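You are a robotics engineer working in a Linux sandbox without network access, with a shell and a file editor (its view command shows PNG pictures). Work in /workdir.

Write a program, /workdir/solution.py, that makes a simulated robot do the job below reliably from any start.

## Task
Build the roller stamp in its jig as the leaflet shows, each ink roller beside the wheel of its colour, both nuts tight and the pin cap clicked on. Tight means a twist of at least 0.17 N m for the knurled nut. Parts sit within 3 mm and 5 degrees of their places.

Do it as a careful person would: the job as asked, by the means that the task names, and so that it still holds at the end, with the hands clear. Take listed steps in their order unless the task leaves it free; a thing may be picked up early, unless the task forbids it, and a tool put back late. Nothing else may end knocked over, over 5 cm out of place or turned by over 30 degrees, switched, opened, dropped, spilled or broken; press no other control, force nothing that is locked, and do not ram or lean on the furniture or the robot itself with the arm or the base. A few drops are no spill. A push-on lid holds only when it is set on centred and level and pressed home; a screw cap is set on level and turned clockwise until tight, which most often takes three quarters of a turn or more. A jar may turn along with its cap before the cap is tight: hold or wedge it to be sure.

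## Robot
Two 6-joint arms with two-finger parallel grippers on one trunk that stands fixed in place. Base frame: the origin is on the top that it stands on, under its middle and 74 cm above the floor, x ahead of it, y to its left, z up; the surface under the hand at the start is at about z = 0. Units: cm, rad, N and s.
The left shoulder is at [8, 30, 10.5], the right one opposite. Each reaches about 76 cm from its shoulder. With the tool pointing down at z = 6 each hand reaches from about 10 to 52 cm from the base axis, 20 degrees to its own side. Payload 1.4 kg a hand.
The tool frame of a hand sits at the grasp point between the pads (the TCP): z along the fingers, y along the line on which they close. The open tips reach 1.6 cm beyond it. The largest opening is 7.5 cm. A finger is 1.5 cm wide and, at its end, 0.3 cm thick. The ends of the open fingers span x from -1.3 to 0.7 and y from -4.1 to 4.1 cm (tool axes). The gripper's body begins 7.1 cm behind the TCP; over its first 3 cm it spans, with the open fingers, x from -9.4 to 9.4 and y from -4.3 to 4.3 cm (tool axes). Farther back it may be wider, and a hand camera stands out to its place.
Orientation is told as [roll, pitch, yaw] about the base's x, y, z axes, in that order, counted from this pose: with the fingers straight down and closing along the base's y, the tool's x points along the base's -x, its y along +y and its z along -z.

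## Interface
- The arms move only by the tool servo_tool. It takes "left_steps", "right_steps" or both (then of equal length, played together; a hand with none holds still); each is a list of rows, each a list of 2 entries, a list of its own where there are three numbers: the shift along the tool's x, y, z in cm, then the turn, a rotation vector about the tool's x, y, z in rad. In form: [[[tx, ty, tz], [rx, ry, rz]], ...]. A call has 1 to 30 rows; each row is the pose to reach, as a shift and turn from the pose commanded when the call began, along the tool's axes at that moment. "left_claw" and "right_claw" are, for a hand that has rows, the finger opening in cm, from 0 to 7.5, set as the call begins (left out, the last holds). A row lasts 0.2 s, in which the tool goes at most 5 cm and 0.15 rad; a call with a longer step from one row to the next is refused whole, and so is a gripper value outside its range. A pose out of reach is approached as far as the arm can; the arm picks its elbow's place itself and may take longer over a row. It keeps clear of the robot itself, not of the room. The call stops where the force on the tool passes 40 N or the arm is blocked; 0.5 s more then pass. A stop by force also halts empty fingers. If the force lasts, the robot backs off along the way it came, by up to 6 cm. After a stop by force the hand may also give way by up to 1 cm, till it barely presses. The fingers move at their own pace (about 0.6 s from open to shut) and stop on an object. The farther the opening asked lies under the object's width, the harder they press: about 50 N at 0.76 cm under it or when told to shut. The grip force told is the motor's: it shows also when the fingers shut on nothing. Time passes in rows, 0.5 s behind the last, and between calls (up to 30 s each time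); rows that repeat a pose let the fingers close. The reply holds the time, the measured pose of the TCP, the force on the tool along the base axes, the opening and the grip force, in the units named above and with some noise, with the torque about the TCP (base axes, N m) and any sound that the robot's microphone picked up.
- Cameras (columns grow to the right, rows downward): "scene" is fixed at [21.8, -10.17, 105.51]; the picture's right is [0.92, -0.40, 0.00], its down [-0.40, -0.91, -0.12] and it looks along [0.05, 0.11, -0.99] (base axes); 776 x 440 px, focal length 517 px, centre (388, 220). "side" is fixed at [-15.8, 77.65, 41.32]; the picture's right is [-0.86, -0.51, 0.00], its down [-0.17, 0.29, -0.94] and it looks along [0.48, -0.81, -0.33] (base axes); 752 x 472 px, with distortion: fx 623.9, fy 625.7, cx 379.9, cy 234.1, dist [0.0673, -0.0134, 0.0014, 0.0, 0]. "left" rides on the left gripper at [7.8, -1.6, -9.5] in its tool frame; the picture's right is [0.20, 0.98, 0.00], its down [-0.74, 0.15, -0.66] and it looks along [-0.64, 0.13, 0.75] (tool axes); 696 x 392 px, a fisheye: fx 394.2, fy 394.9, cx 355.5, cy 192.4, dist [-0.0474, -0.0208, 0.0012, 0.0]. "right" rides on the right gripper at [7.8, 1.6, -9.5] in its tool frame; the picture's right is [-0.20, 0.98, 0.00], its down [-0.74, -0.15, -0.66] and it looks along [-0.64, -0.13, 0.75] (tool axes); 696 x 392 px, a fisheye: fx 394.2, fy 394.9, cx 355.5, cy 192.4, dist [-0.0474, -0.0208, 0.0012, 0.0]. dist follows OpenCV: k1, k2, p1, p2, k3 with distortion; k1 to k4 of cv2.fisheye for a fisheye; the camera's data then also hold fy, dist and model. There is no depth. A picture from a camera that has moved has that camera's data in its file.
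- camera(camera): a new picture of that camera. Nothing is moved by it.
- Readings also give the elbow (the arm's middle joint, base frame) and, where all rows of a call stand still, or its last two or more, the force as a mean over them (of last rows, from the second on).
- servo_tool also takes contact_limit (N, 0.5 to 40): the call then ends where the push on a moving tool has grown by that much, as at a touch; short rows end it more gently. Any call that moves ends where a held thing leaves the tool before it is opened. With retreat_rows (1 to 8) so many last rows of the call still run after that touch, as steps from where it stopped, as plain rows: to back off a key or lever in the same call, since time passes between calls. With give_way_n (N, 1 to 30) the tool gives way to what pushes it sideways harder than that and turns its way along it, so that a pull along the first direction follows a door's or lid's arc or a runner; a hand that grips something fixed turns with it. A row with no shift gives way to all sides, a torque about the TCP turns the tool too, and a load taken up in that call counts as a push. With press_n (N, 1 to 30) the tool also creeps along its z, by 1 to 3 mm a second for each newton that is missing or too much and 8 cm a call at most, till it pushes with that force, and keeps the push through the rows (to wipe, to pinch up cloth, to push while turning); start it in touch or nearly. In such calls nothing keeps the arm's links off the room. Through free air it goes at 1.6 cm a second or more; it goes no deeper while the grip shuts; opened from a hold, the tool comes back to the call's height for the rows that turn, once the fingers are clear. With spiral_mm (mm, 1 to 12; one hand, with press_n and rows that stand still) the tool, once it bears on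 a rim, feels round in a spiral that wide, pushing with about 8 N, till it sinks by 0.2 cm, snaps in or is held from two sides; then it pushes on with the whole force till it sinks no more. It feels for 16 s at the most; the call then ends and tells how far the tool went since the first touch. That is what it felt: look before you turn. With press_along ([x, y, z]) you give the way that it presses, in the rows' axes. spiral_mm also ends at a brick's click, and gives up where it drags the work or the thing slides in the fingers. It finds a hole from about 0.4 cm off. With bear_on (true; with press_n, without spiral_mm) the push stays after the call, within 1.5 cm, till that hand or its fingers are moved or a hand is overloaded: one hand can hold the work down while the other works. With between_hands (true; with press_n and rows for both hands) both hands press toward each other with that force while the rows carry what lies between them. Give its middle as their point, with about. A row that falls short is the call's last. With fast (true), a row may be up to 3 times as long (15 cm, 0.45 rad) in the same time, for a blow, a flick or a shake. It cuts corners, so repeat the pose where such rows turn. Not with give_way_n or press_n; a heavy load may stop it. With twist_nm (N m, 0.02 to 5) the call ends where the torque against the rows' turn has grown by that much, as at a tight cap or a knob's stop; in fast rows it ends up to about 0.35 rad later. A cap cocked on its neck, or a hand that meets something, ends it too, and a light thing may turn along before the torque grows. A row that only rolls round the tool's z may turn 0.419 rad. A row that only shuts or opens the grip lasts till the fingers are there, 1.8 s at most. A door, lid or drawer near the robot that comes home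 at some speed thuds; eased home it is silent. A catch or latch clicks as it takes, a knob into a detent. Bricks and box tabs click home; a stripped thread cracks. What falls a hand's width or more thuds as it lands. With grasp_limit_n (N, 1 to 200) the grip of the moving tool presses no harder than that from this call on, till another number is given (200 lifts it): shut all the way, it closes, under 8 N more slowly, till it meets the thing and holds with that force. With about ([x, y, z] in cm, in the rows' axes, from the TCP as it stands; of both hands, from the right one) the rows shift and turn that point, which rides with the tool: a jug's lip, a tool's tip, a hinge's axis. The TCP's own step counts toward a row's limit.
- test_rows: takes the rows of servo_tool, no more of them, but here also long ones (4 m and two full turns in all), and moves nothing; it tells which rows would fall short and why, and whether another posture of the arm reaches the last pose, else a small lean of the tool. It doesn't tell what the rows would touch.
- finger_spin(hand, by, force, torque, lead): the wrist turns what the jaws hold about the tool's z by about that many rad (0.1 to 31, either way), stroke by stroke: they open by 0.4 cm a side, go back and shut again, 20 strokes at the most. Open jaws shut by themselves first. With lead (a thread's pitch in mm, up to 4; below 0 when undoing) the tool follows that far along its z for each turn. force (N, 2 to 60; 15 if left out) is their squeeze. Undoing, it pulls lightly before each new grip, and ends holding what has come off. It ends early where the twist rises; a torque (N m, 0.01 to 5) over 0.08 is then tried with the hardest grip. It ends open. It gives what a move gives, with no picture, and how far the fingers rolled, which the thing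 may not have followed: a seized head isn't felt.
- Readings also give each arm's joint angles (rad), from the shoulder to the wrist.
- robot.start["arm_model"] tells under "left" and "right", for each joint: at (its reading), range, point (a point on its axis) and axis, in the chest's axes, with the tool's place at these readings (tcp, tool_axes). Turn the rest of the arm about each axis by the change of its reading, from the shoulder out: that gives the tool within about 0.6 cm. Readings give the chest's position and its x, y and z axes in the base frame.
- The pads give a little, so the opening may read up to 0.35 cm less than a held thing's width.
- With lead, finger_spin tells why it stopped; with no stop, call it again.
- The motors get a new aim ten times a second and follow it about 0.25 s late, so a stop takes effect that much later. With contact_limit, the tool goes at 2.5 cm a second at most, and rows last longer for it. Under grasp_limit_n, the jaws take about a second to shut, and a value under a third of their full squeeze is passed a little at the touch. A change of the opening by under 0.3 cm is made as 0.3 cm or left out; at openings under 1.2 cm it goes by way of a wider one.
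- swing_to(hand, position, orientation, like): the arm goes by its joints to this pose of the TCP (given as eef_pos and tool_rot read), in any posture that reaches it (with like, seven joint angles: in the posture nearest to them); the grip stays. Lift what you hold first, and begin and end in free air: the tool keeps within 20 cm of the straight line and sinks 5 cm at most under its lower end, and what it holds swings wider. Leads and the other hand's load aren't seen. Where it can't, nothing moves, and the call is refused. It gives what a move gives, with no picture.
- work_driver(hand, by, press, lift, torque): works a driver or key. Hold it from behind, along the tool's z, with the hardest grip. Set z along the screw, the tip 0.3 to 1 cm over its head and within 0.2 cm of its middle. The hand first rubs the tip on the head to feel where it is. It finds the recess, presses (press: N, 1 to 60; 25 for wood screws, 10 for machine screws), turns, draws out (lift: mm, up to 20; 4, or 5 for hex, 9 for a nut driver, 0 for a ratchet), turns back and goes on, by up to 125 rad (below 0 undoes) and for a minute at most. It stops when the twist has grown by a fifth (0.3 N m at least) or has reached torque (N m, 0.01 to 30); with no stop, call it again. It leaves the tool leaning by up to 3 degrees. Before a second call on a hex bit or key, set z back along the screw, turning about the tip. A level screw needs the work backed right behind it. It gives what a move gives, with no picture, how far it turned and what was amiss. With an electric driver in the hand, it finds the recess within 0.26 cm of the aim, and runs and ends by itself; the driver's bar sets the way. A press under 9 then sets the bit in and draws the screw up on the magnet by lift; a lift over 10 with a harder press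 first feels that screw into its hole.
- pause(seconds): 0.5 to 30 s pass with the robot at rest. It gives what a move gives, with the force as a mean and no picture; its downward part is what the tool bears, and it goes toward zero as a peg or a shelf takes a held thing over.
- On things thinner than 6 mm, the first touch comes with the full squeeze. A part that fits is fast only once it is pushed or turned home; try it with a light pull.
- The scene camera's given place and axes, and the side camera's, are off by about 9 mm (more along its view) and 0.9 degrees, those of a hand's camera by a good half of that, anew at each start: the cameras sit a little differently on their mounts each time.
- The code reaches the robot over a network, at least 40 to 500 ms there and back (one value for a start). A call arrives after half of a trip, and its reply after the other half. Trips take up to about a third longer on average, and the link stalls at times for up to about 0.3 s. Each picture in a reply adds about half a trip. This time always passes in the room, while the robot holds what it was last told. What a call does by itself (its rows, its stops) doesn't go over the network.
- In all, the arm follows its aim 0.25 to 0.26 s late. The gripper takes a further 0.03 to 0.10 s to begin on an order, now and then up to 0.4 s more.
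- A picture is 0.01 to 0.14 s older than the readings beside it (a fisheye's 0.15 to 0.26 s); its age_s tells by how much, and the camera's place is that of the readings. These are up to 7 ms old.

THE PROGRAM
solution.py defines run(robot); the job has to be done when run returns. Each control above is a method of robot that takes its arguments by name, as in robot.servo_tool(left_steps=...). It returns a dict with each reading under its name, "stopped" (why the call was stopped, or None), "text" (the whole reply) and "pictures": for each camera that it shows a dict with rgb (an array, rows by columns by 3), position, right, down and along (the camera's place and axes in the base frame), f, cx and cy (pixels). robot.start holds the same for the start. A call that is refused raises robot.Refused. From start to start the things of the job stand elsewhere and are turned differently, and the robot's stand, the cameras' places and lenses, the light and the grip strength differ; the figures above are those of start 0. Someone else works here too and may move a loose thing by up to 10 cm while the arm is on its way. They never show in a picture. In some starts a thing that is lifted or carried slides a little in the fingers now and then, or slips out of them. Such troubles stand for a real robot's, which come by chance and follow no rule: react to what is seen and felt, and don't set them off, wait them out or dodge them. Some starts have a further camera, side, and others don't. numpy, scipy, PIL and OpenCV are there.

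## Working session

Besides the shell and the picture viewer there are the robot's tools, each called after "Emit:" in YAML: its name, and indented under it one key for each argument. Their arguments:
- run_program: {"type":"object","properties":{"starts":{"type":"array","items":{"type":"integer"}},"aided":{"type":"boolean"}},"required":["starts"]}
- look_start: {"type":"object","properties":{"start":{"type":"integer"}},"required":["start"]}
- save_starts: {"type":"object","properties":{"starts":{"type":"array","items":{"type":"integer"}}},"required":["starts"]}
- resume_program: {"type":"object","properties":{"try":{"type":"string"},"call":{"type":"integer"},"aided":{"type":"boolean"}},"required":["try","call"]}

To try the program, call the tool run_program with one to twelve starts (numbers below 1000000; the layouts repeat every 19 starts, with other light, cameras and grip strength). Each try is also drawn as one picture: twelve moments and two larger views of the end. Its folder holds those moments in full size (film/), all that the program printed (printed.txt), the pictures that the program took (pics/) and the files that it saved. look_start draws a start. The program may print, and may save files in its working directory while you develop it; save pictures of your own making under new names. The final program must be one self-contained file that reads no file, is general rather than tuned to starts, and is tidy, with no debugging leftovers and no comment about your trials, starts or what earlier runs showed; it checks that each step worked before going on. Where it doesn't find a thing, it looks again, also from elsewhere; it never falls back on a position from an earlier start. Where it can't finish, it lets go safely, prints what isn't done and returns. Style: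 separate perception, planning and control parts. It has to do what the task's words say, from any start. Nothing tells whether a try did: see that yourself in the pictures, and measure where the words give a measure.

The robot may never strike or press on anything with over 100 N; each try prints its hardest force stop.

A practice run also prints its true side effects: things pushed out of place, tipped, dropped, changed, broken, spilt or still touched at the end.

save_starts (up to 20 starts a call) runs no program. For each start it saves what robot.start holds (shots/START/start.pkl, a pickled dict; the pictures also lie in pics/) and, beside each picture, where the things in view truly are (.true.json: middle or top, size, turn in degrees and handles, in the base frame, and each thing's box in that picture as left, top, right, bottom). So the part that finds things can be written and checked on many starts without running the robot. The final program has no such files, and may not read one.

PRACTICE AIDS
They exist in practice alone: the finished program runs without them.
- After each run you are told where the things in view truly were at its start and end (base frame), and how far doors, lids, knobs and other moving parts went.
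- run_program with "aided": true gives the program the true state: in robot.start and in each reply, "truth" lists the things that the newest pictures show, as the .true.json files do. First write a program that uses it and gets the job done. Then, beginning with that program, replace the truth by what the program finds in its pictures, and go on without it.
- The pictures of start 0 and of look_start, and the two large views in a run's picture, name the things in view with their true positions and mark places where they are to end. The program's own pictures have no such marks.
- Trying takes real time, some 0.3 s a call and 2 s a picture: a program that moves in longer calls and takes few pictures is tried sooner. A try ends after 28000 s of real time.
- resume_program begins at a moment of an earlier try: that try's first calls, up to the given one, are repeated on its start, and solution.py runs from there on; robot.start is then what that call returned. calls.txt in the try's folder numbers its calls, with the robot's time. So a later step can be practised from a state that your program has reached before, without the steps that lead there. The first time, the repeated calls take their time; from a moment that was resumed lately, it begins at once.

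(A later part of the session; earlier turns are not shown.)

```bash
cd /workdir && cat src/40*.py src/45*.py src/50*.py src/60*.py src/65*.py
```

```text
# ======================================================================================
# Perception: where the jig, the hands and their cameras truly are
# ======================================================================================

SIDES = ("left", "right")


class Calibration:
    """A Kalman filter over the jig, the frame in it, the part last looked at, and the errors of both arms."""

    JIG, FRAME, PART, SHAKE = np.split(np.arange(15), [3, 6, 9])
    FRAME_PLAY = np.array([0.04, 0.04, 0.005])

    # An arm's errors, as expected and how far they may be off: offsets of its joints that last, offsets
    # that hold only near the present posture, its camera's mount, its stand, and its joints' sag.
    EXPECTED = np.array([np.zeros(6)] * 4 + [[0, 0.008, 0.005, 0.01, 0.02, 0]])
    SPREAD = np.array([[0.012, 0.015, 0.015, 0.02, 0.02, 0.03], [0.0015, 0.0015, 0.002, 0.002, 0.002, 0.0025],
                       [0.4, 0.4, 0.6, 0.006, 0.006, 0.006], [0.4, 0.4, 0.25, 0.01, 0.012, 0.001],
                       [0.001, 0.008, 0.008, 0.01, 0.015, 0.001]])

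    def __init__(self, start):
        self.nominal = {side: Kinematics(start, side) for side in SIDES}
        self.state = np.r_[np.zeros(15), np.tile(self.EXPECTED.ravel(), 2)]
        self.spread = np.diag(np.r_[np.zeros(15), np.tile(self.SPREAD.ravel(), 2)] ** 2)
        self.posture = {side: np.zeros(6) for side in SIDES}

    @staticmethod
    def slots(side):
        return 15 + 30 * SIDES.index(side) + np.arange(30).reshape(5, 6)

    def restart(self, slots, values, deviations):
        self.state[slots] = values
        self.spread[slots], self.spread[:, slots] = 0.0, 0.0
        self.spread[slots, slots] = np.square(deviations)

    def expect_jig(self, rough):
        self.restart(self.JIG, (*rough[:2, 3], heading(rough)), (1.3, 1.3, 0.03))
        self.restart(self.FRAME, 0.0, self.FRAME_PLAY)

    def expect_frame_moved(self):
        self.spread[self.FRAME, self.FRAME] += self.FRAME_PLAY ** 2

    def flat(self, slots, state=None, z=0.0):
        return flat_pose(*(self.state if state is None else state)[slots], z)

    def jig(self, state=None):
        return self.flat(self.JIG, state)

    def frame(self, state=None):
        return self.jig(state) @ self.flat(self.FRAME, state)

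    def errors(self, side, state):
        return (self.state if state is None else state)[self.slots(side)]

    def kinematics(self, side, state=None):
        return self.nominal[side].displaced(self.errors(side, state)[3])

    def offsets(self, side, joints, state=None):
        lasting, local, _, _, sag = self.errors(side, state)
        return lasting + local + sag * self.nominal[side].loads(joints)

    def mount(self, side, state=None):
        return camera_mount(side) @ small_pose(self.errors(side, state)[2])

    def camera(self, view, state=None):
        joints = view.joints + self.offsets(view.side, view.joints, state)
        return self.kinematics(view.side, state).forward(joints) @ self.mount(view.side, state)

    def place(self, view):
        """Gives a hand's new picture its pose; the further the arm has moved, the less local offsets hold."""
        local = self.slots(view.side)[1]
        kept = 0.9 * np.exp(-np.linalg.norm(view.joints - self.posture[view.side]) / 0.4)
        self.posture[view.side] = view.joints
        self.state[local] *= kept
        self.spread[local] *= kept
        self.spread[:, local] *= kept
        self.spread[local, local] += (1 - kept ** 2) * self.SPREAD[1] ** 2
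        view.pose = self.camera(view)

    def match(self, view, bodies, frames_at, fixed):
        """Fits bodies to a picture, given their poses in the camera's axes as a function of the state.

        Returns the fit, and the matrix that turns its numbers into changes of the state.
        """
        self.restart(self.SHAKE, 0.0, [0.01] * 3 + [0.0007] * 3)

        def placing(state):
            return small_pose(state[self.SHAKE]) @ np.array(frames_at(state))

        values, vectors = np.linalg.eigh(self.spread)
        root = vectors * np.sqrt(np.maximum(values, 0))
        slope = jacobian(lambda state: placing(state)[:, :3].ravel(), self.state, 1e-6)
        _, sizes, ways = np.linalg.svd(slope @ root, full_matrices=False)
        gain = root @ ways[sizes > 1e-4].T
        return fit_outline(view, bodies, lambda x: placing(self.state + gain @ x), gain.shape[1], fixed), gain

    def learn(self, view, fit, gain, least):
        """Takes a fit into the state if it is well supported and not too far from what was expected."""
        self.last = fit
        if fit.support < least or fit.x @ fit.x > 50:
            return False
        known = np.eye(len(fit.x)) - np.linalg.inv(np.eye(len(fit.x)) + fit.information)
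        self.state, self.spread = self.state + gain @ fit.x, self.spread - gain @ known @ gain.T
        view.pose = self.camera(view)
        return True

    def learn_mount(self, view):
        fingers = finger_solids(view.width, True)
        return self.learn(view, *self.match(view, [fingers], lambda state: [inverse(self.mount(view.side, state))], ()), 0.75)

    def learn_jig(self, view, board, stamp, fixed, least):
        def frames_at(state):
            return inverse(self.camera(view, state)) @ np.array([self.jig(state), self.frame(state)])

        return self.learn(view, *self.match(view, [board, stamp], frames_at, fixed), least)

    def learn_part(self, view, part, fixed):
        """The exact pose of a part that is expected roughly; None if its outline isn't there."""
        height = part.pose[2, 3]
        self.restart(self.PART, (*part.pose[:2, 3], heading(part.pose)), (0.6, 0.6, 0.04 * (part.shape is PLATE)))

        def frames_at(state):
            return [inverse(self.camera(view, state)) @ self.flat(self.PART, state, height)]

        found = self.learn(view, *self.match(view, [part.shape.solids], frames_at, fixed), 0.55)
        return self.flat(self.PART, z=height) if found else None
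class Table:
    """What is known to stand where: the jig with the steps built so far, the leaflet, the loose parts."""

    BOARD, FRAME, STAND, LEAFLET = board_solids(), frame_solids(), stand_solids(), leaflet_solid()
    BARS = box((-1.7, 1.7), (-5.0, 5.0), (0, PLATE_REST), traced=False)

    def __init__(self, calibration):
        self.calibration = calibration
        self.leaflet = self.bars = None
        self.loose, self.built = [], []

    def stamp(self):
        """The frame and what is built on it, in its own axes."""
        return self.FRAME + [solid for step in self.built for solid in moved(step.shape.solids, pose((0, step.y, step.seat)))]

    def fixtures(self):
        placed = ((self.LEAFLET, self.leaflet), (self.BARS, self.bars))
        return self.STAND + [solid.moved(frame) for solid, frame in placed if frame is not None]

    def hulls(self, without=None):
        return [part.shape.hull.moved(part.pose) for part in self.loose if part is not without]

    def structures(self):
        """All but the loose parts, as it looks."""
        return (moved(self.BOARD, self.calibration.jig(), False) + moved(self.stamp(), self.calibration.frame(), False)
                + self.fixtures())

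    def obstacles(self, without=None):
        built = [step.shape.hull.moved(pose((0, step.y, step.seat))) for step in self.built]
        return moved(self.BOARD + self.FRAME + built, self.calibration.frame()) + self.fixtures() + self.hulls(without)
# ======================================================================================
# Planning: where the hand has room, how to hold each part, and how to get there
# ======================================================================================

TIP = np.array([0.12, 0.0, FINGER[0][0]])
TILTS = (0.0, 0.1, 0.2, 0.32, 0.45, 0.6)
YAWS = np.linspace(-np.pi, np.pi, 36, endpoint=False)


@lru_cache(maxsize=None)
def hand_spheres(side, width):
    """Middles and radii of spheres that fill the gripper and its camera, in the tool's axes."""
    sections, spheres = np.array(FINGER).T, []
    for z in (1.45, 1.1, 0.6, 0.0, -0.7, -1.4, -2.2, -3.1, -4.1, -5.2):
        front, back, inner, outer = (np.interp(-z, -sections[0], values) for values in sections[1:])
        radius = (outer - inner) / 2
        spheres += [(x, sign * (width / 2 + inner + radius), z, radius)
                    for x in np.linspace(back + radius, front - radius, 4 if z > 0.5 else 6) for sign in (-1, 1)]
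    spheres += [(x, y, -7.5, 1.3) for x in np.linspace(-8.1, -0.5, 5) for y in np.linspace(-3.3, 3.3, 5)]
    camera = camera_mount(side)[:3, 3]
    spheres += [(*(camera + [0.5, 0, -0.5]), 2.3)] + [(x, camera[1] * x / 8, -11.2, 1.2) for x in (0.0, 2.0, 4.0)]
    return np.array(spheres + [(-4.4, 0, z, 3.3) for z in (-11.0, -14.5)])


def load_spheres(shape, held):
    """Spheres round a part that sits in the tool's axes at `held`."""
    middles = [(0, y, z) for y in ((-6.2, -3.1, 0, 3.1, 6.2) if shape is PLATE else (0,))
               for z in np.arange(0.3, shape.height, 1.5)]
    radius = min(shape.radius, 0.8)
    ring = (shape.radius - radius) * rot(YAWS[::6, None] * UP)[:, 0]
    return np.array([(*point, radius) for middle in middles for point in apply(held, ring + middle)])


def clearance(kinematics, joints, spheres, obstacles, floor=True, enough=3.0):
    """For each row of joint angles, the least gap between the arm and the obstacles."""
    tool, chain = kinematics.chain(joints)
    links = np.linspace(chain[:, 1], chain[:, 2], 5, axis=1)
    points = np.concatenate([spheres[:, :3] @ tool[:, :3, :3].transpose(0, 2, 1) + tool[:, None, :3, 3],
                             links, chain[:, 3:]], 1)
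    radii = np.broadcast_to(np.r_[spheres[:, 3], np.full(6, 4.8)], points.shape[:2])
    gaps = np.minimum(points[..., 2] - radii, enough) if floor else np.full(radii.shape, enough)
    low, high = points - (radii + enough)[..., None], points + (radii + enough)[..., None]
    for solid in obstacles:
        least, most = solid.corners.min(0), solid.corners.max(0)
        rows = np.flatnonzero(np.all((low.min(1) < most) & (high.max(1) > least), axis=-1))
        row, column = np.nonzero(np.all((low[rows] < most) & (high[rows] > least), axis=-1))
        near = rows[row], column
        gaps[near] = np.minimum(gaps[near], solid.distance(points[near]) - radii[near])
    return gaps.min(1)


def hold(shape, tilt, yaw):
    """The tool's pose on a part, in the part's frame; `tilt` points the fingers away from the camera."""
    axes = rot(UP * yaw) @ rot([0, -tilt, 0]) @ TOOL_DOWN
    return pose(UP * (shape.pinch + 0.6 * np.sin(tilt)) - axes @ TIP, axes)


def hold_yaws(shape):
    return np.array([-np.pi / 2, np.pi / 2]) if shape is PLATE else YAWS


def column(frame, rises):
    """A pose at several heights."""
    return np.array([shifted(frame, UP * rise) for rise in rises])


def column_room(kinematics, tools, rises, spheres, obstacles):
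    """For each tool pose and rise: the joints' room to their limits, and the gap to the obstacles."""
    joints, room = (a.reshape(len(tools), len(rises), -1) for a in
                    kinematics.solve(np.concatenate([column(tool, rises) for tool in tools])))
    gaps = np.zeros(room.shape[:2])
    reached = room[..., 0] > 0
    if reached.any():
        gaps[reached] = clearance(kinematics, joints[reached], spheres, obstacles, floor=False, enough=2.0)
    return room[..., 0], gaps


def tightness(room, gap):
    """A cost that grows as a joint nears its limit or the hand nears something; inf if it's too near."""
    return np.where((room > 0.035) & (gap > 0.1), (0.06 / np.maximum(room, 0.01)) ** 2 + (0.5 / np.maximum(gap, 0.01)) ** 2, np.inf)


Pick = namedtuple("Pick", "cost yaw opening")
Place = namedtuple("Place", "cost yaw release")
Plan = namedtuple("Plan", "cost side tilt pick place")


def plan_picks(kinematics, side, tilt, part, obstacles):
    """The ways to take a part off the table, or to set it down there."""
    shape, yaws = part.shape, hold_yaws(part.shape)
    tools = np.array([part.pose @ hold(shape, tilt, yaw) for yaw in yaws])
    rises = np.r_[0.0, 0.7, 1.5, np.linspace(2.5, shape.height - shape.pinch + 3.5, 3)]
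    eyes = (tools @ camera_mount(side))[:, :3, 3] + UP * 2.0
    middle = part.pose[:3, 3] + UP * shape.height
    _, depth = nearest_solid(moved(obstacles, pose(-middle)), unit(eyes - middle))
    hidden = 4.0 * (depth < np.linalg.norm(eyes - middle, axis=1))
    picks = []
    for margin, extra in ((0.8, 0.0), (0.35, 2.0)):
        opening = 2 * (shape.radius + margin)
        room, gaps = column_room(kinematics, tools, rises, hand_spheres(side, opening), obstacles)
        costs = tightness(room.min(1), gaps.min(1)) + hidden + extra
        picks += [Pick(cost, yaw, opening) for cost, yaw in zip(costs, yaws) if np.isfinite(cost)]
    return sorted(picks)


def plan_places(kinematics, side, tilt, step, jig, obstacles):
    """The ways to lead a part down its rod, each with the height at which the hand has to let go."""
    shape, yaws = step.shape, hold_yaws(step.shape)
    tools = np.array([jig @ pose((0, step.y, 0)) @ hold(shape, tilt, yaw) for yaw in yaws])
    heights = np.r_[step.top + 1.5, np.linspace(step.top, step.seat, int((step.top - step.seat) / 0.7) + 2)]
    above = [solid for solid in obstacles if solid.corners[:, 2].max() > step.seat + shape.pinch + 0.05]
    room, gaps = column_room(kinematics, tools, heights, hand_spheres(side, 2 * shape.radius + 0.3), above)
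    room, gaps = np.minimum.accumulate(room, 1), np.minimum.accumulate(gaps, 1)
    costs = tightness(room, gaps) + 0.3 * (heights - step.seat) + np.maximum(heights - step.seat - 4.0, 0) * 3
    costs[:, heights > max(step.top - 1.3, step.seat + 0.01)] = np.inf
    return sorted(Place(cost.min(), yaw, heights[cost.argmin()]) for cost, yaw in zip(costs, yaws) if np.isfinite(cost.min()))


def route(kinematics, start, goal, spheres, obstacles):
    """Rows of joint angles from start to goal: the shortest of some arches that keeps clear."""
    lifts = np.array([[0, 0, 0, 0, 0, 0], [0, -0.12, -0.03, 0, 0, 0], [0, -0.3, 0.05, -0.05, 0, 0], [0, -0.6, 0.3, -0.15, 0, 0]])
    ends = clearance(kinematics, np.array([start, goal]), spheres, obstacles)
    options = []
    for up, down in product(lifts, lifts):
        corners = [start, *np.clip([start + up, goal + down], *(kinematics.limits + [0.05, -0.05]).T), goal]
        path = np.vstack([np.linspace(a, b, int(np.abs(b - a).max() / 0.03) + 2)[1:] for a, b in zip(corners, corners[1:])])
        along = np.cumsum(np.linalg.norm(np.diff(kinematics.forward(np.vstack([start, path]))[:, :3, 3], axis=0), axis=1))
        wanted = np.minimum(np.minimum(ends[0] + 0.2 * along, ends[1] + 0.2 * (along[-1] - along)) - 0.3, 2.5)
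        lack = max(0.0, (wanted - clearance(kinematics, path, spheres, obstacles)).max())
        options.append((200 * lack + along[-1], len(options), corners))
        if not lack and len(options) == 1:
            break
    corners = min(options)[2]
    return np.vstack([np.linspace(a, b, int(np.abs(b - a).max() / 0.08) + 2)[1:]
                      for a, b in zip(corners, corners[1:]) if np.abs(b - a).max() > 1e-6] or [goal])
# ======================================================================================
# Control: one arm
# ======================================================================================

class Arm:
    """Leads an arm along paths of true joint angles, with its friction and play allowed for."""

    FRICTION = np.array([8.0, 9.0, 20.0, 20.5, 17.5, 18.0]) / 1000
    DROOP = np.array([0.0, -3.5, -2.5, 0.0, 0.0, 0.0]) / 1000
    PLAY = np.array([3.0, 1.2, 0.0, 1.0, 1.0, 3.3]) / 1000

    def __init__(self, robot, side, calibration):
        self.robot, self.side, self.calibration = robot, side, calibration
        self.nominal = calibration.nominal[side]
        self.way = np.zeros(6)
        self.read(robot.start)
        self.command = self.reading.copy()
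        self.lost = True

    def read(self, reply):
        axes = Rotation.from_euler("xyz", reply[f"{self.side}_tool_rot"]).as_matrix() @ TOOL_DOWN
        self.reading = self.nominal.solve(pose(reply[f"{self.side}_eef_pos"], axes))[0]
        self.width = reply[f"{self.side}_width"]
        self.reply = reply

    @property
    def kinematics(self):
        return self.calibration.kinematics(self.side)

    @property
    def joints(self):
        return self.reading - self.PLAY * self.way + self.calibration.offsets(self.side, self.reading)

    @property
    def tool(self):
        return self.kinematics.forward(self.joints)

    def aim(self, joints, way):
        """The command that brings the joints to these angles, moving the given way."""
        friction = self.FRICTION + np.eye(6)[1] * 0.0226 * abs(self.nominal.loads(joints)[1] + 0.03)
        reading = joints - self.calibration.offsets(self.side, joints - self.joints + self.reading)
        return np.clip(reading + way * (friction + self.PLAY) + self.DROOP, *self.nominal.limits.T)

    def follow(self, path, width=None, rest=1):
        """Goes through rows of joint angles; a joint that turns round is first wound up for it."""
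        commands, last, way = [], self.joints, self.way
        for joints in path:
            turned = np.where(np.abs(joints - last) > 0.0012, np.sign(joints - last), way)
            if not commands and (turned != way).any():
                commands.append(np.where(turned != way, self.aim(last, turned), self.command))
            way, last = turned, np.where(np.abs(joints - last) > 0.0012, joints, last)
            commands.append(self.aim(joints, way))
        self.way = way
        return self.send(commands + commands[-1:] * rest, width)

    def send(self, commands, width=None, **options):
        """Sends joint commands as rows of tool poses; tells whether they ran to their end."""
        rows, last = [], self.command
        for command in commands:
            step = pose_step(self.nominal.forward(last), self.nominal.forward(command))
            count = int(max(np.linalg.norm(step[:3]) / 4.5, np.linalg.norm(step[3:]) / 0.135)) + 1
            rows += list(np.linspace(last, command, count + 1)[1:])
            last = command
        for first in range(0, len(rows), 30):
            origin = self.nominal.forward(self.command)
            steps = [pose_step(origin, self.nominal.forward(row)).reshape(2, 3).tolist() for row in rows[first:first + 30]]
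            claw = {} if width is None else {f"{self.side}_claw": float(np.clip(width, 0, 7.5))}
            self.read(self.robot.servo_tool(**{f"{self.side}_steps": steps}, **claw, **options))
            self.command = rows[first:first + 30][-1]
            if self.reply["stopped"]:
                self.command, self.lost = self.reading.copy(), True
                return False
        return True

    def anchor(self):
        """Commands an absolute pose, in free air, so that the rows' starting point is known."""
        self.command = np.clip(self.command, *(self.nominal.limits + [0.02, -0.02]).T)
        target = self.nominal.forward(self.command)
        angles = Rotation.from_matrix(target[:3, :3] @ TOOL_DOWN).as_euler("xyz")
        self.read(self.robot.swing_to(hand=self.side, position=target[:3, 3].tolist(), orientation=angles.tolist(),
                                      like=np.insert(self.command, 2, 0.0).tolist()))
        self.lost = False

    def grip(self, width, **options):
        self.send([self.command], width, **options)

    def look(self):
        view = View(self.robot.camera(camera=self.side)["pictures"][self.side])
        told = self.nominal.solve(view.camera.told @ inverse(camera_mount(self.side)))[0]
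        view.side, view.width, view.joints = self.side, self.width, told - self.PLAY * self.way
        self.reading = told
        self.calibration.place(view)
        return view
class Hand(Arm):
    """An arm that knows the table: it travels round things, lands exactly and measures what it sees."""

    PARKED = np.array([-1.0, -0.6, 2.0, 1.3, np.pi / 2, 0.0])

    def __init__(self, robot, side, table):
        super().__init__(robot, side, table.calibration)
        self.table = table
        self.shape = self.held = None

    def joints_for(self, tool):
        return self.kinematics.solve(tool)[0]

    def travel(self, joints, width=None):
        spheres = hand_spheres(self.side, round(max(self.width, width or 0.0), 1))
        if self.shape:
            spheres = np.vstack([spheres, load_spheres(self.shape, self.held)])
        return self.follow(route(self.kinematics, self.joints, joints, spheres, self.table.obstacles()), width, rest=0)

    def park(self, swing=0.0):
        joints = self.PARKED + swing * np.eye(6)[0]
        if np.abs(self.joints - joints).max() > 0.1:
            self.travel(joints)

    def slide(self, tool, pace=0.8, width=None, rest=1):
        """Goes straight to a pose, by `pace` cm a row."""
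        start = self.tool
        count = int(np.linalg.norm(tool[:3, 3] - start[:3, 3]) / pace) + 1
        shares = np.linspace(0, 1, count + 1)[1:]
        return self.follow(self.joints_for(np.array([shifted(tool, (start - tool)[:3, 3] * (1 - share)) for share in shares])), width, rest)

    def land(self, tool, width=None):
        """Comes down to a pose with every joint already moving the way that it goes on from there."""
        joints = self.joints_for(tool)
        onward = joints - self.joints_for(shifted(tool, UP * 0.8))
        way = np.where(np.abs(onward) > 0.002, np.sign(onward), 1.0)
        start = joints - way * np.maximum(np.abs(onward), 0.012)
        if np.abs(start - self.joints).max() > 0.06:
            self.travel(start, width)
        else:
            self.follow([start], width, rest=0)
        self.follow(np.linspace(start, joints, 3)[1:])
        self.command = self.command + 0.6 * np.clip(self.joints - joints, -0.01, 0.01)

    def own_solids(self, view, load=True):
        """The fingers, and what they hold, in the camera's axes."""
        solids = finger_solids(self.width) + (moved(self.shape.solids, self.held) if self.shape and load else [])
        return moved(solids, inverse(self.calibration.mount(self.side)), False)

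    def measure_jig(self, view, rough=None):
        others = moved(self.table.fixtures() + self.table.hulls(), inverse(view.pose))
        return self.calibration.learn_jig(view, self.table.stamp(), self.own_solids(view) + others, rough)

    def measure_part(self, view, part):
        """The part as it shows in the picture, which may be elsewhere than expected; None if it doesn't."""
        around = self.table.scenery(part) + moved(self.own_solids(view), view.pose)
        seen = [part] if part.shape is PLATE else find_round_parts(view, [part.shape], around)
        if not seen:
            return None
        nearest = min(seen, key=lambda other: apart(other.pose, part.pose))
        exact = self.calibration.learn_part(view, nearest, moved(around, inverse(view.pose)))
        return None if exact is None else nearest._replace(pose=exact)

    def measure_load(self, view):
        fixed = self.own_solids(view, False) + moved(self.table.scenery(), inverse(view.pose))
        held = self.calibration.fit_held(view, self.shape, self.held, fixed)
        self.held = self.held if held is None else held
        return held is not None
```

```bash
cd /workdir && cat dev/x3.py dev/nutlib.py dev/r5.py dev/r6.py dev/r7.py dev/logging_robot.py build.py dev/mkresume.py
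```

```text
RESUME=None
np.set_printoptions(precision=2,suppress=True,linewidth=200)
def snap(h,view,tag,**k):
    c=h.calibration
    note(tag,side=h.side,state=c.state.copy(),pose=view.pose.copy(),joints=view.joints,width=h.width,held=h.held,shape=h.shape and h.shape.name,built=len(h.table.built),
         loose=[(p.shape.name,p.pose) for p in h.table.loose],fit=getattr(c,'last',None) and tuple(c.last),**k)
def fs(c): return '%.2f/%d'%(c.last.support,c.last.count)
class Job:
    def __init__(s,robot):
        s.robot=robot; s.start=RESUME['start'] if RESUME else robot.log[0][2]; s.cal=Calibration(s.start); s.table=Table(s.cal)
        s.hands={d:Hand(robot,d,s.table) for d in SIDES}
        if RESUME: s.load(RESUME)
    def survey(s):
        T=s.table
        for h in s.hands.values():
            q=h.joints+[0,-0.35,0,0,0,0]; p=h.PARKED.copy(); p[0]=q[0]
            h.follow(np.vstack([np.linspace(h.joints,q,5)[1:],np.linspace(q,p,8)[1:],np.linspace(p,h.PARKED,10)[1:]])); h.anchor()
            v=h.look(); print('mount',s.cal.learn_mount(v),fs(s.cal))
        v=View(s.robot.camera(camera='scene')['pictures']['scene'])
        jig=find_jig(v); s.cal.state[:3]=*jig[:2,3],heading(jig)
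        T.leaflet=flat_pose(jig[0,3]+16,jig[1,3]+4)
        plate=Sighting(PLATE,flat_pose(jig[0,3]+10,jig[1,3]+4,0,PLATE_REST),1); T.bars=flat_pose(*plate.pose[:2,3])
        T.loose=[plate]; T.loose+=find_round_parts(v,ROUND_SHAPES,T.scenery())
        print([(p.shape.name[:5],*map(int,p.pose[:2,3]),round(p.score,2)) for p in T.loose if p.shape in (NUT,CAP,SPACER)])
        for h in s.hands.values():
            first=True
            for back,turn in ((10,0),(8,0.8),(8,-0.8),(4,0)):
                to=s.cal.jig[:3,3]-h.kinematics.base; yaw=np.arctan2(to[1],to[0])+turn
                for tilt in (0.1,0.2,0.3,0.45):
                    t=shifted(pose(s.cal.jig[:3,3])@flat_pose(0,0,yaw)@pose((-back,0,17),rot([0,-tilt,0])@TOOL_DOWN),[0,0,0]); q,room=h.kinematics.solve(t)
                    if room>0.08: break
                else: continue
                h.land(t); v=h.look(); rough=find_jig(v) if first else None
                if first and rough is not None and abs(wrap(heading(rough)-s.cal.state[2]))>1.6: rough=rough@flat_pose(0,0,np.pi)
                old=s.cal.jig; ok=h.measure_jig(v,rough); first=first and not ok
                d=(s.cal.jig-old)[:3,3]; T.loose=[p._replace(pose=shifted(p.pose,d)) for p in T.loose]; T.leaflet=shifted(T.leaflet,d); T.bars=shifted(T.bars,d)
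                print('jig',int(ok),fs(s.cal),end=' '); snap(h,v,'jig')
            h.park()
    def plan(s,step,part,sides=SIDES,tilts=TILTS,tc=4.0):
        ob=s.table.obstacles(part); plans=[]
        for d in sides:
            for tilt in tilts:
                pk=plan_picks(s.cal.kinematics(d),d,tilt,part,ob); pc=pk and plan_places(s.cal.kinematics(d),d,tilt,step,s.cal.jig,ob)
                if pc and part.shape is PLATE:
                    pairs=[(a.cost+b.cost,a,b) for a in pk for b in pc if a.yaw==b.yaw]; pk,pc=([min(pairs)[1]],[min(pairs)[2]]) if pairs else ([],[])
                if pc: plans.append(Plan(pk[0].cost+pc[0].cost+tc*tilt,d,tilt,pk[0],pc[0]))
        return min(plans)
    def use(s,side):
        for d,h in s.hands.items():
            if d!=side: h.park()
        return s.hands[side]
    def pick(s,part,plan):
        h=s.use(plan.side); T=s.table; sh=part.shape; grasp=hold(sh,plan.tilt,plan.pick.yaw); top=max(sh.height-sh.pinch,1.6)
        for rise in (top+3.0,top+0.6):
            h.land(shifted(part.pose@grasp,UP*rise),plan.pick.opening)
            if h.lost: h.anchor()
            v=h.look(); new=h.measure_part(v,part); snap(h,v,'part',name=sh.name,found=new and new.pose)
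            if new is None: print('  not seen',sh.name,fs(s.cal)); continue
            print(' ',fs(s.cal),end='')
            T.loose=[new if p is part else p for p in T.loose]; part=new
        tool=part.pose@grasp
        if apart(tool,h.tool)>0.08: h.land(shifted(tool,UP*rise))
        h.slide(tool); err=(h.tool-tool)[:3,3]
        if err[2]>0.12: h.follow([h.joints_for(shifted(tool,UP*(err[2]+0.1)))])
        h.grip(0.0); h.shape,h.held=sh,inverse(h.tool)@part.pose@flat_pose(0,0,plan.pick.yaw*(sh is not PLATE)); T.loose=[p for p in T.loose if p is not part]
        h.held[1,3]=0; w=h.width; h.slide(shifted(h.tool,UP*3.0),1.0)
        v=h.look(); snap(h,v,'held0'); ok=h.measure_load(v); print(' err',err,'w',h.width,int(ok),fs(s.cal)); snap(h,v,'held')
        return h
    def target(s,h,step,plan,height):
        return s.cal.jig@flat_pose(0,step.y,plan.place.yaw*(step.shape is not PLATE),height)@inverse(h.held)
    def where(s,h,step): return apply(inverse(s.cal.jig),(h.tool@h.held)[:3,3])-[0,step.y,step.top]
    def hover(s,h,step,plan,off=(0,0)):
        off=np.r_[off,0]; aim=lambda z:shifted(s.target(h,step,plan,z),off)
        h.land(aim(step.top+1.2))
        if h.lost: h.anchor(); h.land(aim(step.top+1.2))
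        v=h.look(); a=h.measure_load(v); x=s.cal.last.x; f=fs(s.cal); w=s.where(h,step); b=h.measure_jig(v); snap(h,v,'hover')
        print('  hov',int(a),f,int(b),fs(s.cal),s.where(h,step)-w,end='')
        for k in range(3):
            h.land(aim(step.top+0.4))
            if np.linalg.norm((s.where(h,step)-off)[:2])<0.07: break
        print(' k',k,s.where(h,step),end='')
        return aim
    def insert(s,h,step,plan,off=(0,0)):
        aim=s.hover(h,step,plan,off); h.slide(aim(max(step.top-1.2,step.seat-0.1)),0.3,rest=2); w2=s.where(h,step)
        print('->',w2,h.reply['stopped'] or '',end='')
        v=h.look(); h.measure_jig(v); snap(h,v,'in',where=w2)
        if w2[2]<-0.6: return True
        h.slide(aim(step.top+1.5)); h.lost=True; print(' BLOCKED'); return False
    def lower(s,h,step,plan,release=None):
        t=s.target(h,step,plan,(plan.place.release if release is None else release)+0.05)
        h.slide(t,0.7,rest=2); print(' down',(h.tool-t)[:3,3],h.reply['stopped'] or '',end='')
        v=h.look(); h.measure_jig(v); snap(h,v,'down')
        h.grip(2*step.shape.radius+0.7); h.shape=None; s.table.built.append(step); print(' ',{k:v for k,v in h.reply.items() if 'sound' in k or 'hear' in k})
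        h.slide(shifted(h.tool,UP*1.5),1.0); v=h.look(); ok=h.measure_jig(v); snap(h,v,'seat')
        h.slide(s.target(h,step,plan,step.top+1.5),1.2,rest=0)
    def save(s,tag):
        T=s.table; c=s.cal
        note('check',name=tag,data=dict(start=s.start,state=c.state.copy(),spread=c.spread.copy(),posture=dict(c.posture),leaflet=T.leaflet,bars=T.bars,built=len(T.built),
            loose=[(p.shape.name,p.pose,p.score) for p in T.loose],hands={d:dict(way=h.way.copy(),command=h.command.copy(),reading=h.reading.copy(),lost=h.lost,held=h.held,shape=h.shape and h.shape.name) for d,h in s.hands.items()}))
    def load(s,D):
        T=s.table; c=s.cal; by={h.name:h for h in ROUND_SHAPES+[PLATE]}
        c.state,c.spread,c.posture,T.leaflet,T.bars=D['state'],D['spread'],D['posture'],D['leaflet'],D['bars']; T.built=leaflet_steps()[:D['built']]
        T.loose=[Sighting(by[a],b,e) for a,b,e in D['loose']]
        for d,h in s.hands.items(): h.__dict__.update(D['hands'][d]); h.shape=h.shape and by[h.shape]
    def step(s,k,high=False):
        step=leaflet_steps()[k]; s.save(k)
        part=max((p for p in s.table.loose if p.shape is step.shape),key=lambda p:p.score)
        plan=s.plan(step,part); print(k,step.shape.name,plan.side[0],plan.tilt,'%.2f %.2f %.1f'%(plan.pick.yaw,plan.place.yaw,plan.place.release-step.seat),'t',int(s.hands['left'].reply['clock']),end='')
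        h=s.pick(part,plan)
        if not any(s.insert(h,step,plan,off) for off in ((0,0),(0,0),(0.12,0),(-0.12,0),(0,0.12),(0,-0.12))): return False
        s.lower(h,step,plan,step.top-1.5 if high else None); return True
def sound(r):
    return [l for l in r['text'].split('\n') if not l.startswith(('left','right','clock','chest'))]
def state(job,h,step):
    r=h.reply; return '%s F%s T%s lag6 %.3f w %.2f g %.0f %s %s'%(job.where(h,step),np.array(r[h.side+'_force']).round(0),np.array(r[h.side+'_torque']),(h.command-h.reading)[5],h.width,r[h.side+'_grip_force'],r['stopped'] or '',sound(r) or '')
def yaw_range(job,h,step,tilt):
    tools=np.array([job.cal.jig@pose((0,step.y,0))@hold(step.shape,tilt,y) for y in YAWS])
    room,gaps=column_room(h.kinematics,tools,[step.top+0.5,step.seat],hand_spheres(h.side,3.2),job.table.obstacles())
    ok=(room.min(1)>0.06)&(gaps.min(1)>0.1); return YAWS[ok].min(),YAWS[ok].max()
def run(robot):
    job=Job(robot); step=leaflet_steps()[16]; h=job.hands['right']; lo,hi=0.1745,1.745
    h.held=inverse(hold(NUT,0.45,0)); z=11.8
    at=lambda yaw,z:job.cal.jig@flat_pose(0,step.y,yaw,z)@inverse(h.held)
    def back():
        h.grip(3.2); v=h.look(); h.measure_jig(v); snap(h,v,'nut')
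        h.follow(h.joints_for(np.array([at(y,z+0.05) for y in np.linspace(lo,hi+0.05,14)[1:]]+[at(hi,z+0.05)])))
    h.grip(3.2); h.follow([h.joints_for(at(hi,z))])
    for k,force in enumerate([10]*9+[15,20,30,45,200]):
        h.grip(0.0,grasp_limit_n=force); job.save('s%d'%k); out=[]
        ys=np.linspace(hi,lo,3) if k<8 else np.r_[hi,hi-0.05,hi-0.1,hi-0.15,hi-0.2,hi-0.3,hi-0.4,hi-0.6,hi-0.9]
        for a,b in zip(ys,ys[1:]):
            h.follow(h.joints_for(np.array([at(y,z) for y in np.linspace(a,b,int((a-b)/0.1)+2)[1:]])),rest=2)
            out.append('%.2f/%.3f%s'%(h.reply['right_torque'][2],(h.command-h.reading)[5],sound(h.reply) or ''))
        print(k,'g%.0f'%h.reply['right_grip_force'],*out,job.where(h,step)); z=max(z-0.031,11.6); back()
def run(robot):
    job=Job(robot); h=job.hands['right']; h.read(robot.start); h.shape=None; h.command=np.array(COMMAND); S=leaflet_steps(); job.table.built=S[:17]
    job.table.loose=[p for p in job.table.loose if p.pose[0,3]<50 and p.shape in (NUT,CAP)]
    h.slide(shifted(h.tool,UP*3)); h.anchor(); h.grip(3.2,grasp_limit_n=200)
    step=S[17]; part=[p for p in job.table.loose if p.shape is NUT][0]
    plan=job.plan(step,part,('right',),(0.45,)); lo,hi=yaw_range(job,h,step,plan.tilt); print(lo,hi)
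    plan=plan._replace(place=plan.place._replace(yaw=hi))
    job.pick(part,plan); aim=job.hover(h,step,plan,(0.2,0)); print()
    for z in (0.0,-0.2,-0.4):
        h.slide(aim(step.top+z),0.2,rest=3); print('set',z,state(job,h,step))
    v=h.look(); snap(h,v,'nut'); z=12.1
    at=lambda yaw,z,off=0:shifted(job.cal.jig@flat_pose(0,step.y,yaw,z)@inverse(h.held),[off,0,0])
    h.grip(0.0,grasp_limit_n=10)
    for k in range(2):
        h.follow(h.joints_for(np.array([at(y,z,0.2*(k==0)) for y in np.linspace(hi,lo,20)[1:]])),rest=2); print(k,state(job,h,step))
        v=h.look(); snap(h,v,'nut'); h.grip(3.2); v=h.look(); snap(h,v,'nut')
        h.follow(h.joints_for(np.array([at(y,z+0.1) for y in np.linspace(lo,hi+0.05,16)[1:]]+[at(hi,z+0.05)])))
        if not k: h.grip(0.0)
    h.shape=None; job.table.built=S[:18]; h.slide(shifted(h.tool,UP*3)); h.anchor(); h.grip(3.2,grasp_limit_n=200)
    step=S[18]; part=[p for p in job.table.loose if p.shape is CAP][0]
    plan=job.plan(step,part,('right',),(0.45,)); print(plan.place)
    job.pick(part,plan); aim=job.hover(h,step,plan); print(); job.save('cap')
    for z in (0.0,-0.3,-0.6,-1.0,-1.4,-1.8,-2.4,-3.0,-3.6):
        h.send([h.aim(h.joints_for(aim(step.top+z)),h.way)]*4); print('cap',z,state(job,h,step)); v=h.look(); snap(h,v,'cap',command=h.command.copy(),reading=h.reading.copy())
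        if h.reply['stopped'] or sound(h.reply): break
    h.send([h.aim(h.joints_for(aim(step.seat+0.2)),h.way)]*3); h.grip(2.4); v=h.look(); snap(h,v,'cap'); h.shape=None
    h.slide(shifted(h.tool,UP*4)); v=h.look(); snap(h,v,'cap')
KP=np.array([60,60,60,40,10,10.])
def run(robot):
    job=Job(robot); h=job.hands['right']; h.read(robot.start); step=leaflet_steps()[18]
    aim=lambda z:job.cal.jig@flat_pose(0,step.y,1.2217,z)@inverse(h.held)
    h.slide(aim(step.seat),0.3,rest=2); print(state(job,h,step)); base=h.command.copy(); q=h.joints
    slope=jacobian(lambda x:(h.kinematics.forward(x)@h.held)[:3,3]/100,q)
    for f in (4,8,12,16,20,25,30,35):
        c=base-slope[2]*f/KP; h.send([*np.linspace(h.command,c,4)[1:],c,c]); print(f,state(job,h,step),h.joints-q,[k for k in h.reply if not k.startswith(('left','right','chest'))]); v=h.look(); snap(h,v,'cap')
        if h.reply['stopped']: break
    h.send(np.linspace(h.command,base,8)[1:]); print(state(job,h,step),h.joints-q)
    h.grip(2.4); v=h.look(); snap(h,v,'cap'); h.shape=None
    h.slide(shifted(h.tool,UP*3)); v=h.look(); snap(h,v,'cap')
import pickle, time
class Logged:
    def __init__(s,robot): s._r=robot; s.Refused=robot.Refused; s.start=robot.start; s.log=[('start',{},s._slim(robot.start))]
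    def _slim(s,r):
        r=dict(r); r['pictures']={c:{k:v for k,v in p.items() if k!='rgb'} for c,p in (r.get('pictures') or {}).items()}; return r
    def __getattr__(s,name):
        def call(**a):
            try: r=getattr(s._r,name)(**a)
            except s.Refused as e: s.log.append((name,a,{'refused':str(e)})); raise
            s.log.append((name,a,s._slim(r))); return r
        return call
NOTES=[]
def note(tag,**k): NOTES.append(dict(tag=tag,call=len(ROBOT.log)-1,**k))
_run=run
def run(robot):
    global ROBOT
    ROBOT=Logged(robot)
    try: _run(ROBOT)
    finally: pickle.dump((ROBOT.log,NOTES),open('log.pkl','wb'))
import glob,sys
files=sorted(glob.glob('/workdir/src/*.py'))+sys.argv[1:]
open('/workdir/solution.py','w').write('\n\n\n'.join(open(f).read().strip('\n') for f in files)+'\n')
import sys,glob,pickle,base64
d=sorted(glob.glob(f'/workdir/runs/{sys.argv[1]}*'))[0]; L,N=pickle.load(open(d+'/log.pkl','rb'))
n=[n for n in N if n['tag']=='check' and str(n['name'])==sys.argv[2]][-1]
open('/workdir/dev/resume_data.py','w').write('import pickle,base64\nRESUME=pickle.loads(base64.b64decode(%r))\n'%base64.b64encode(pickle.dumps(n['data'])).decode())
print(d,'call',n['call'],L[n['call']][0],L[n['call']][2].get('clock'))
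```

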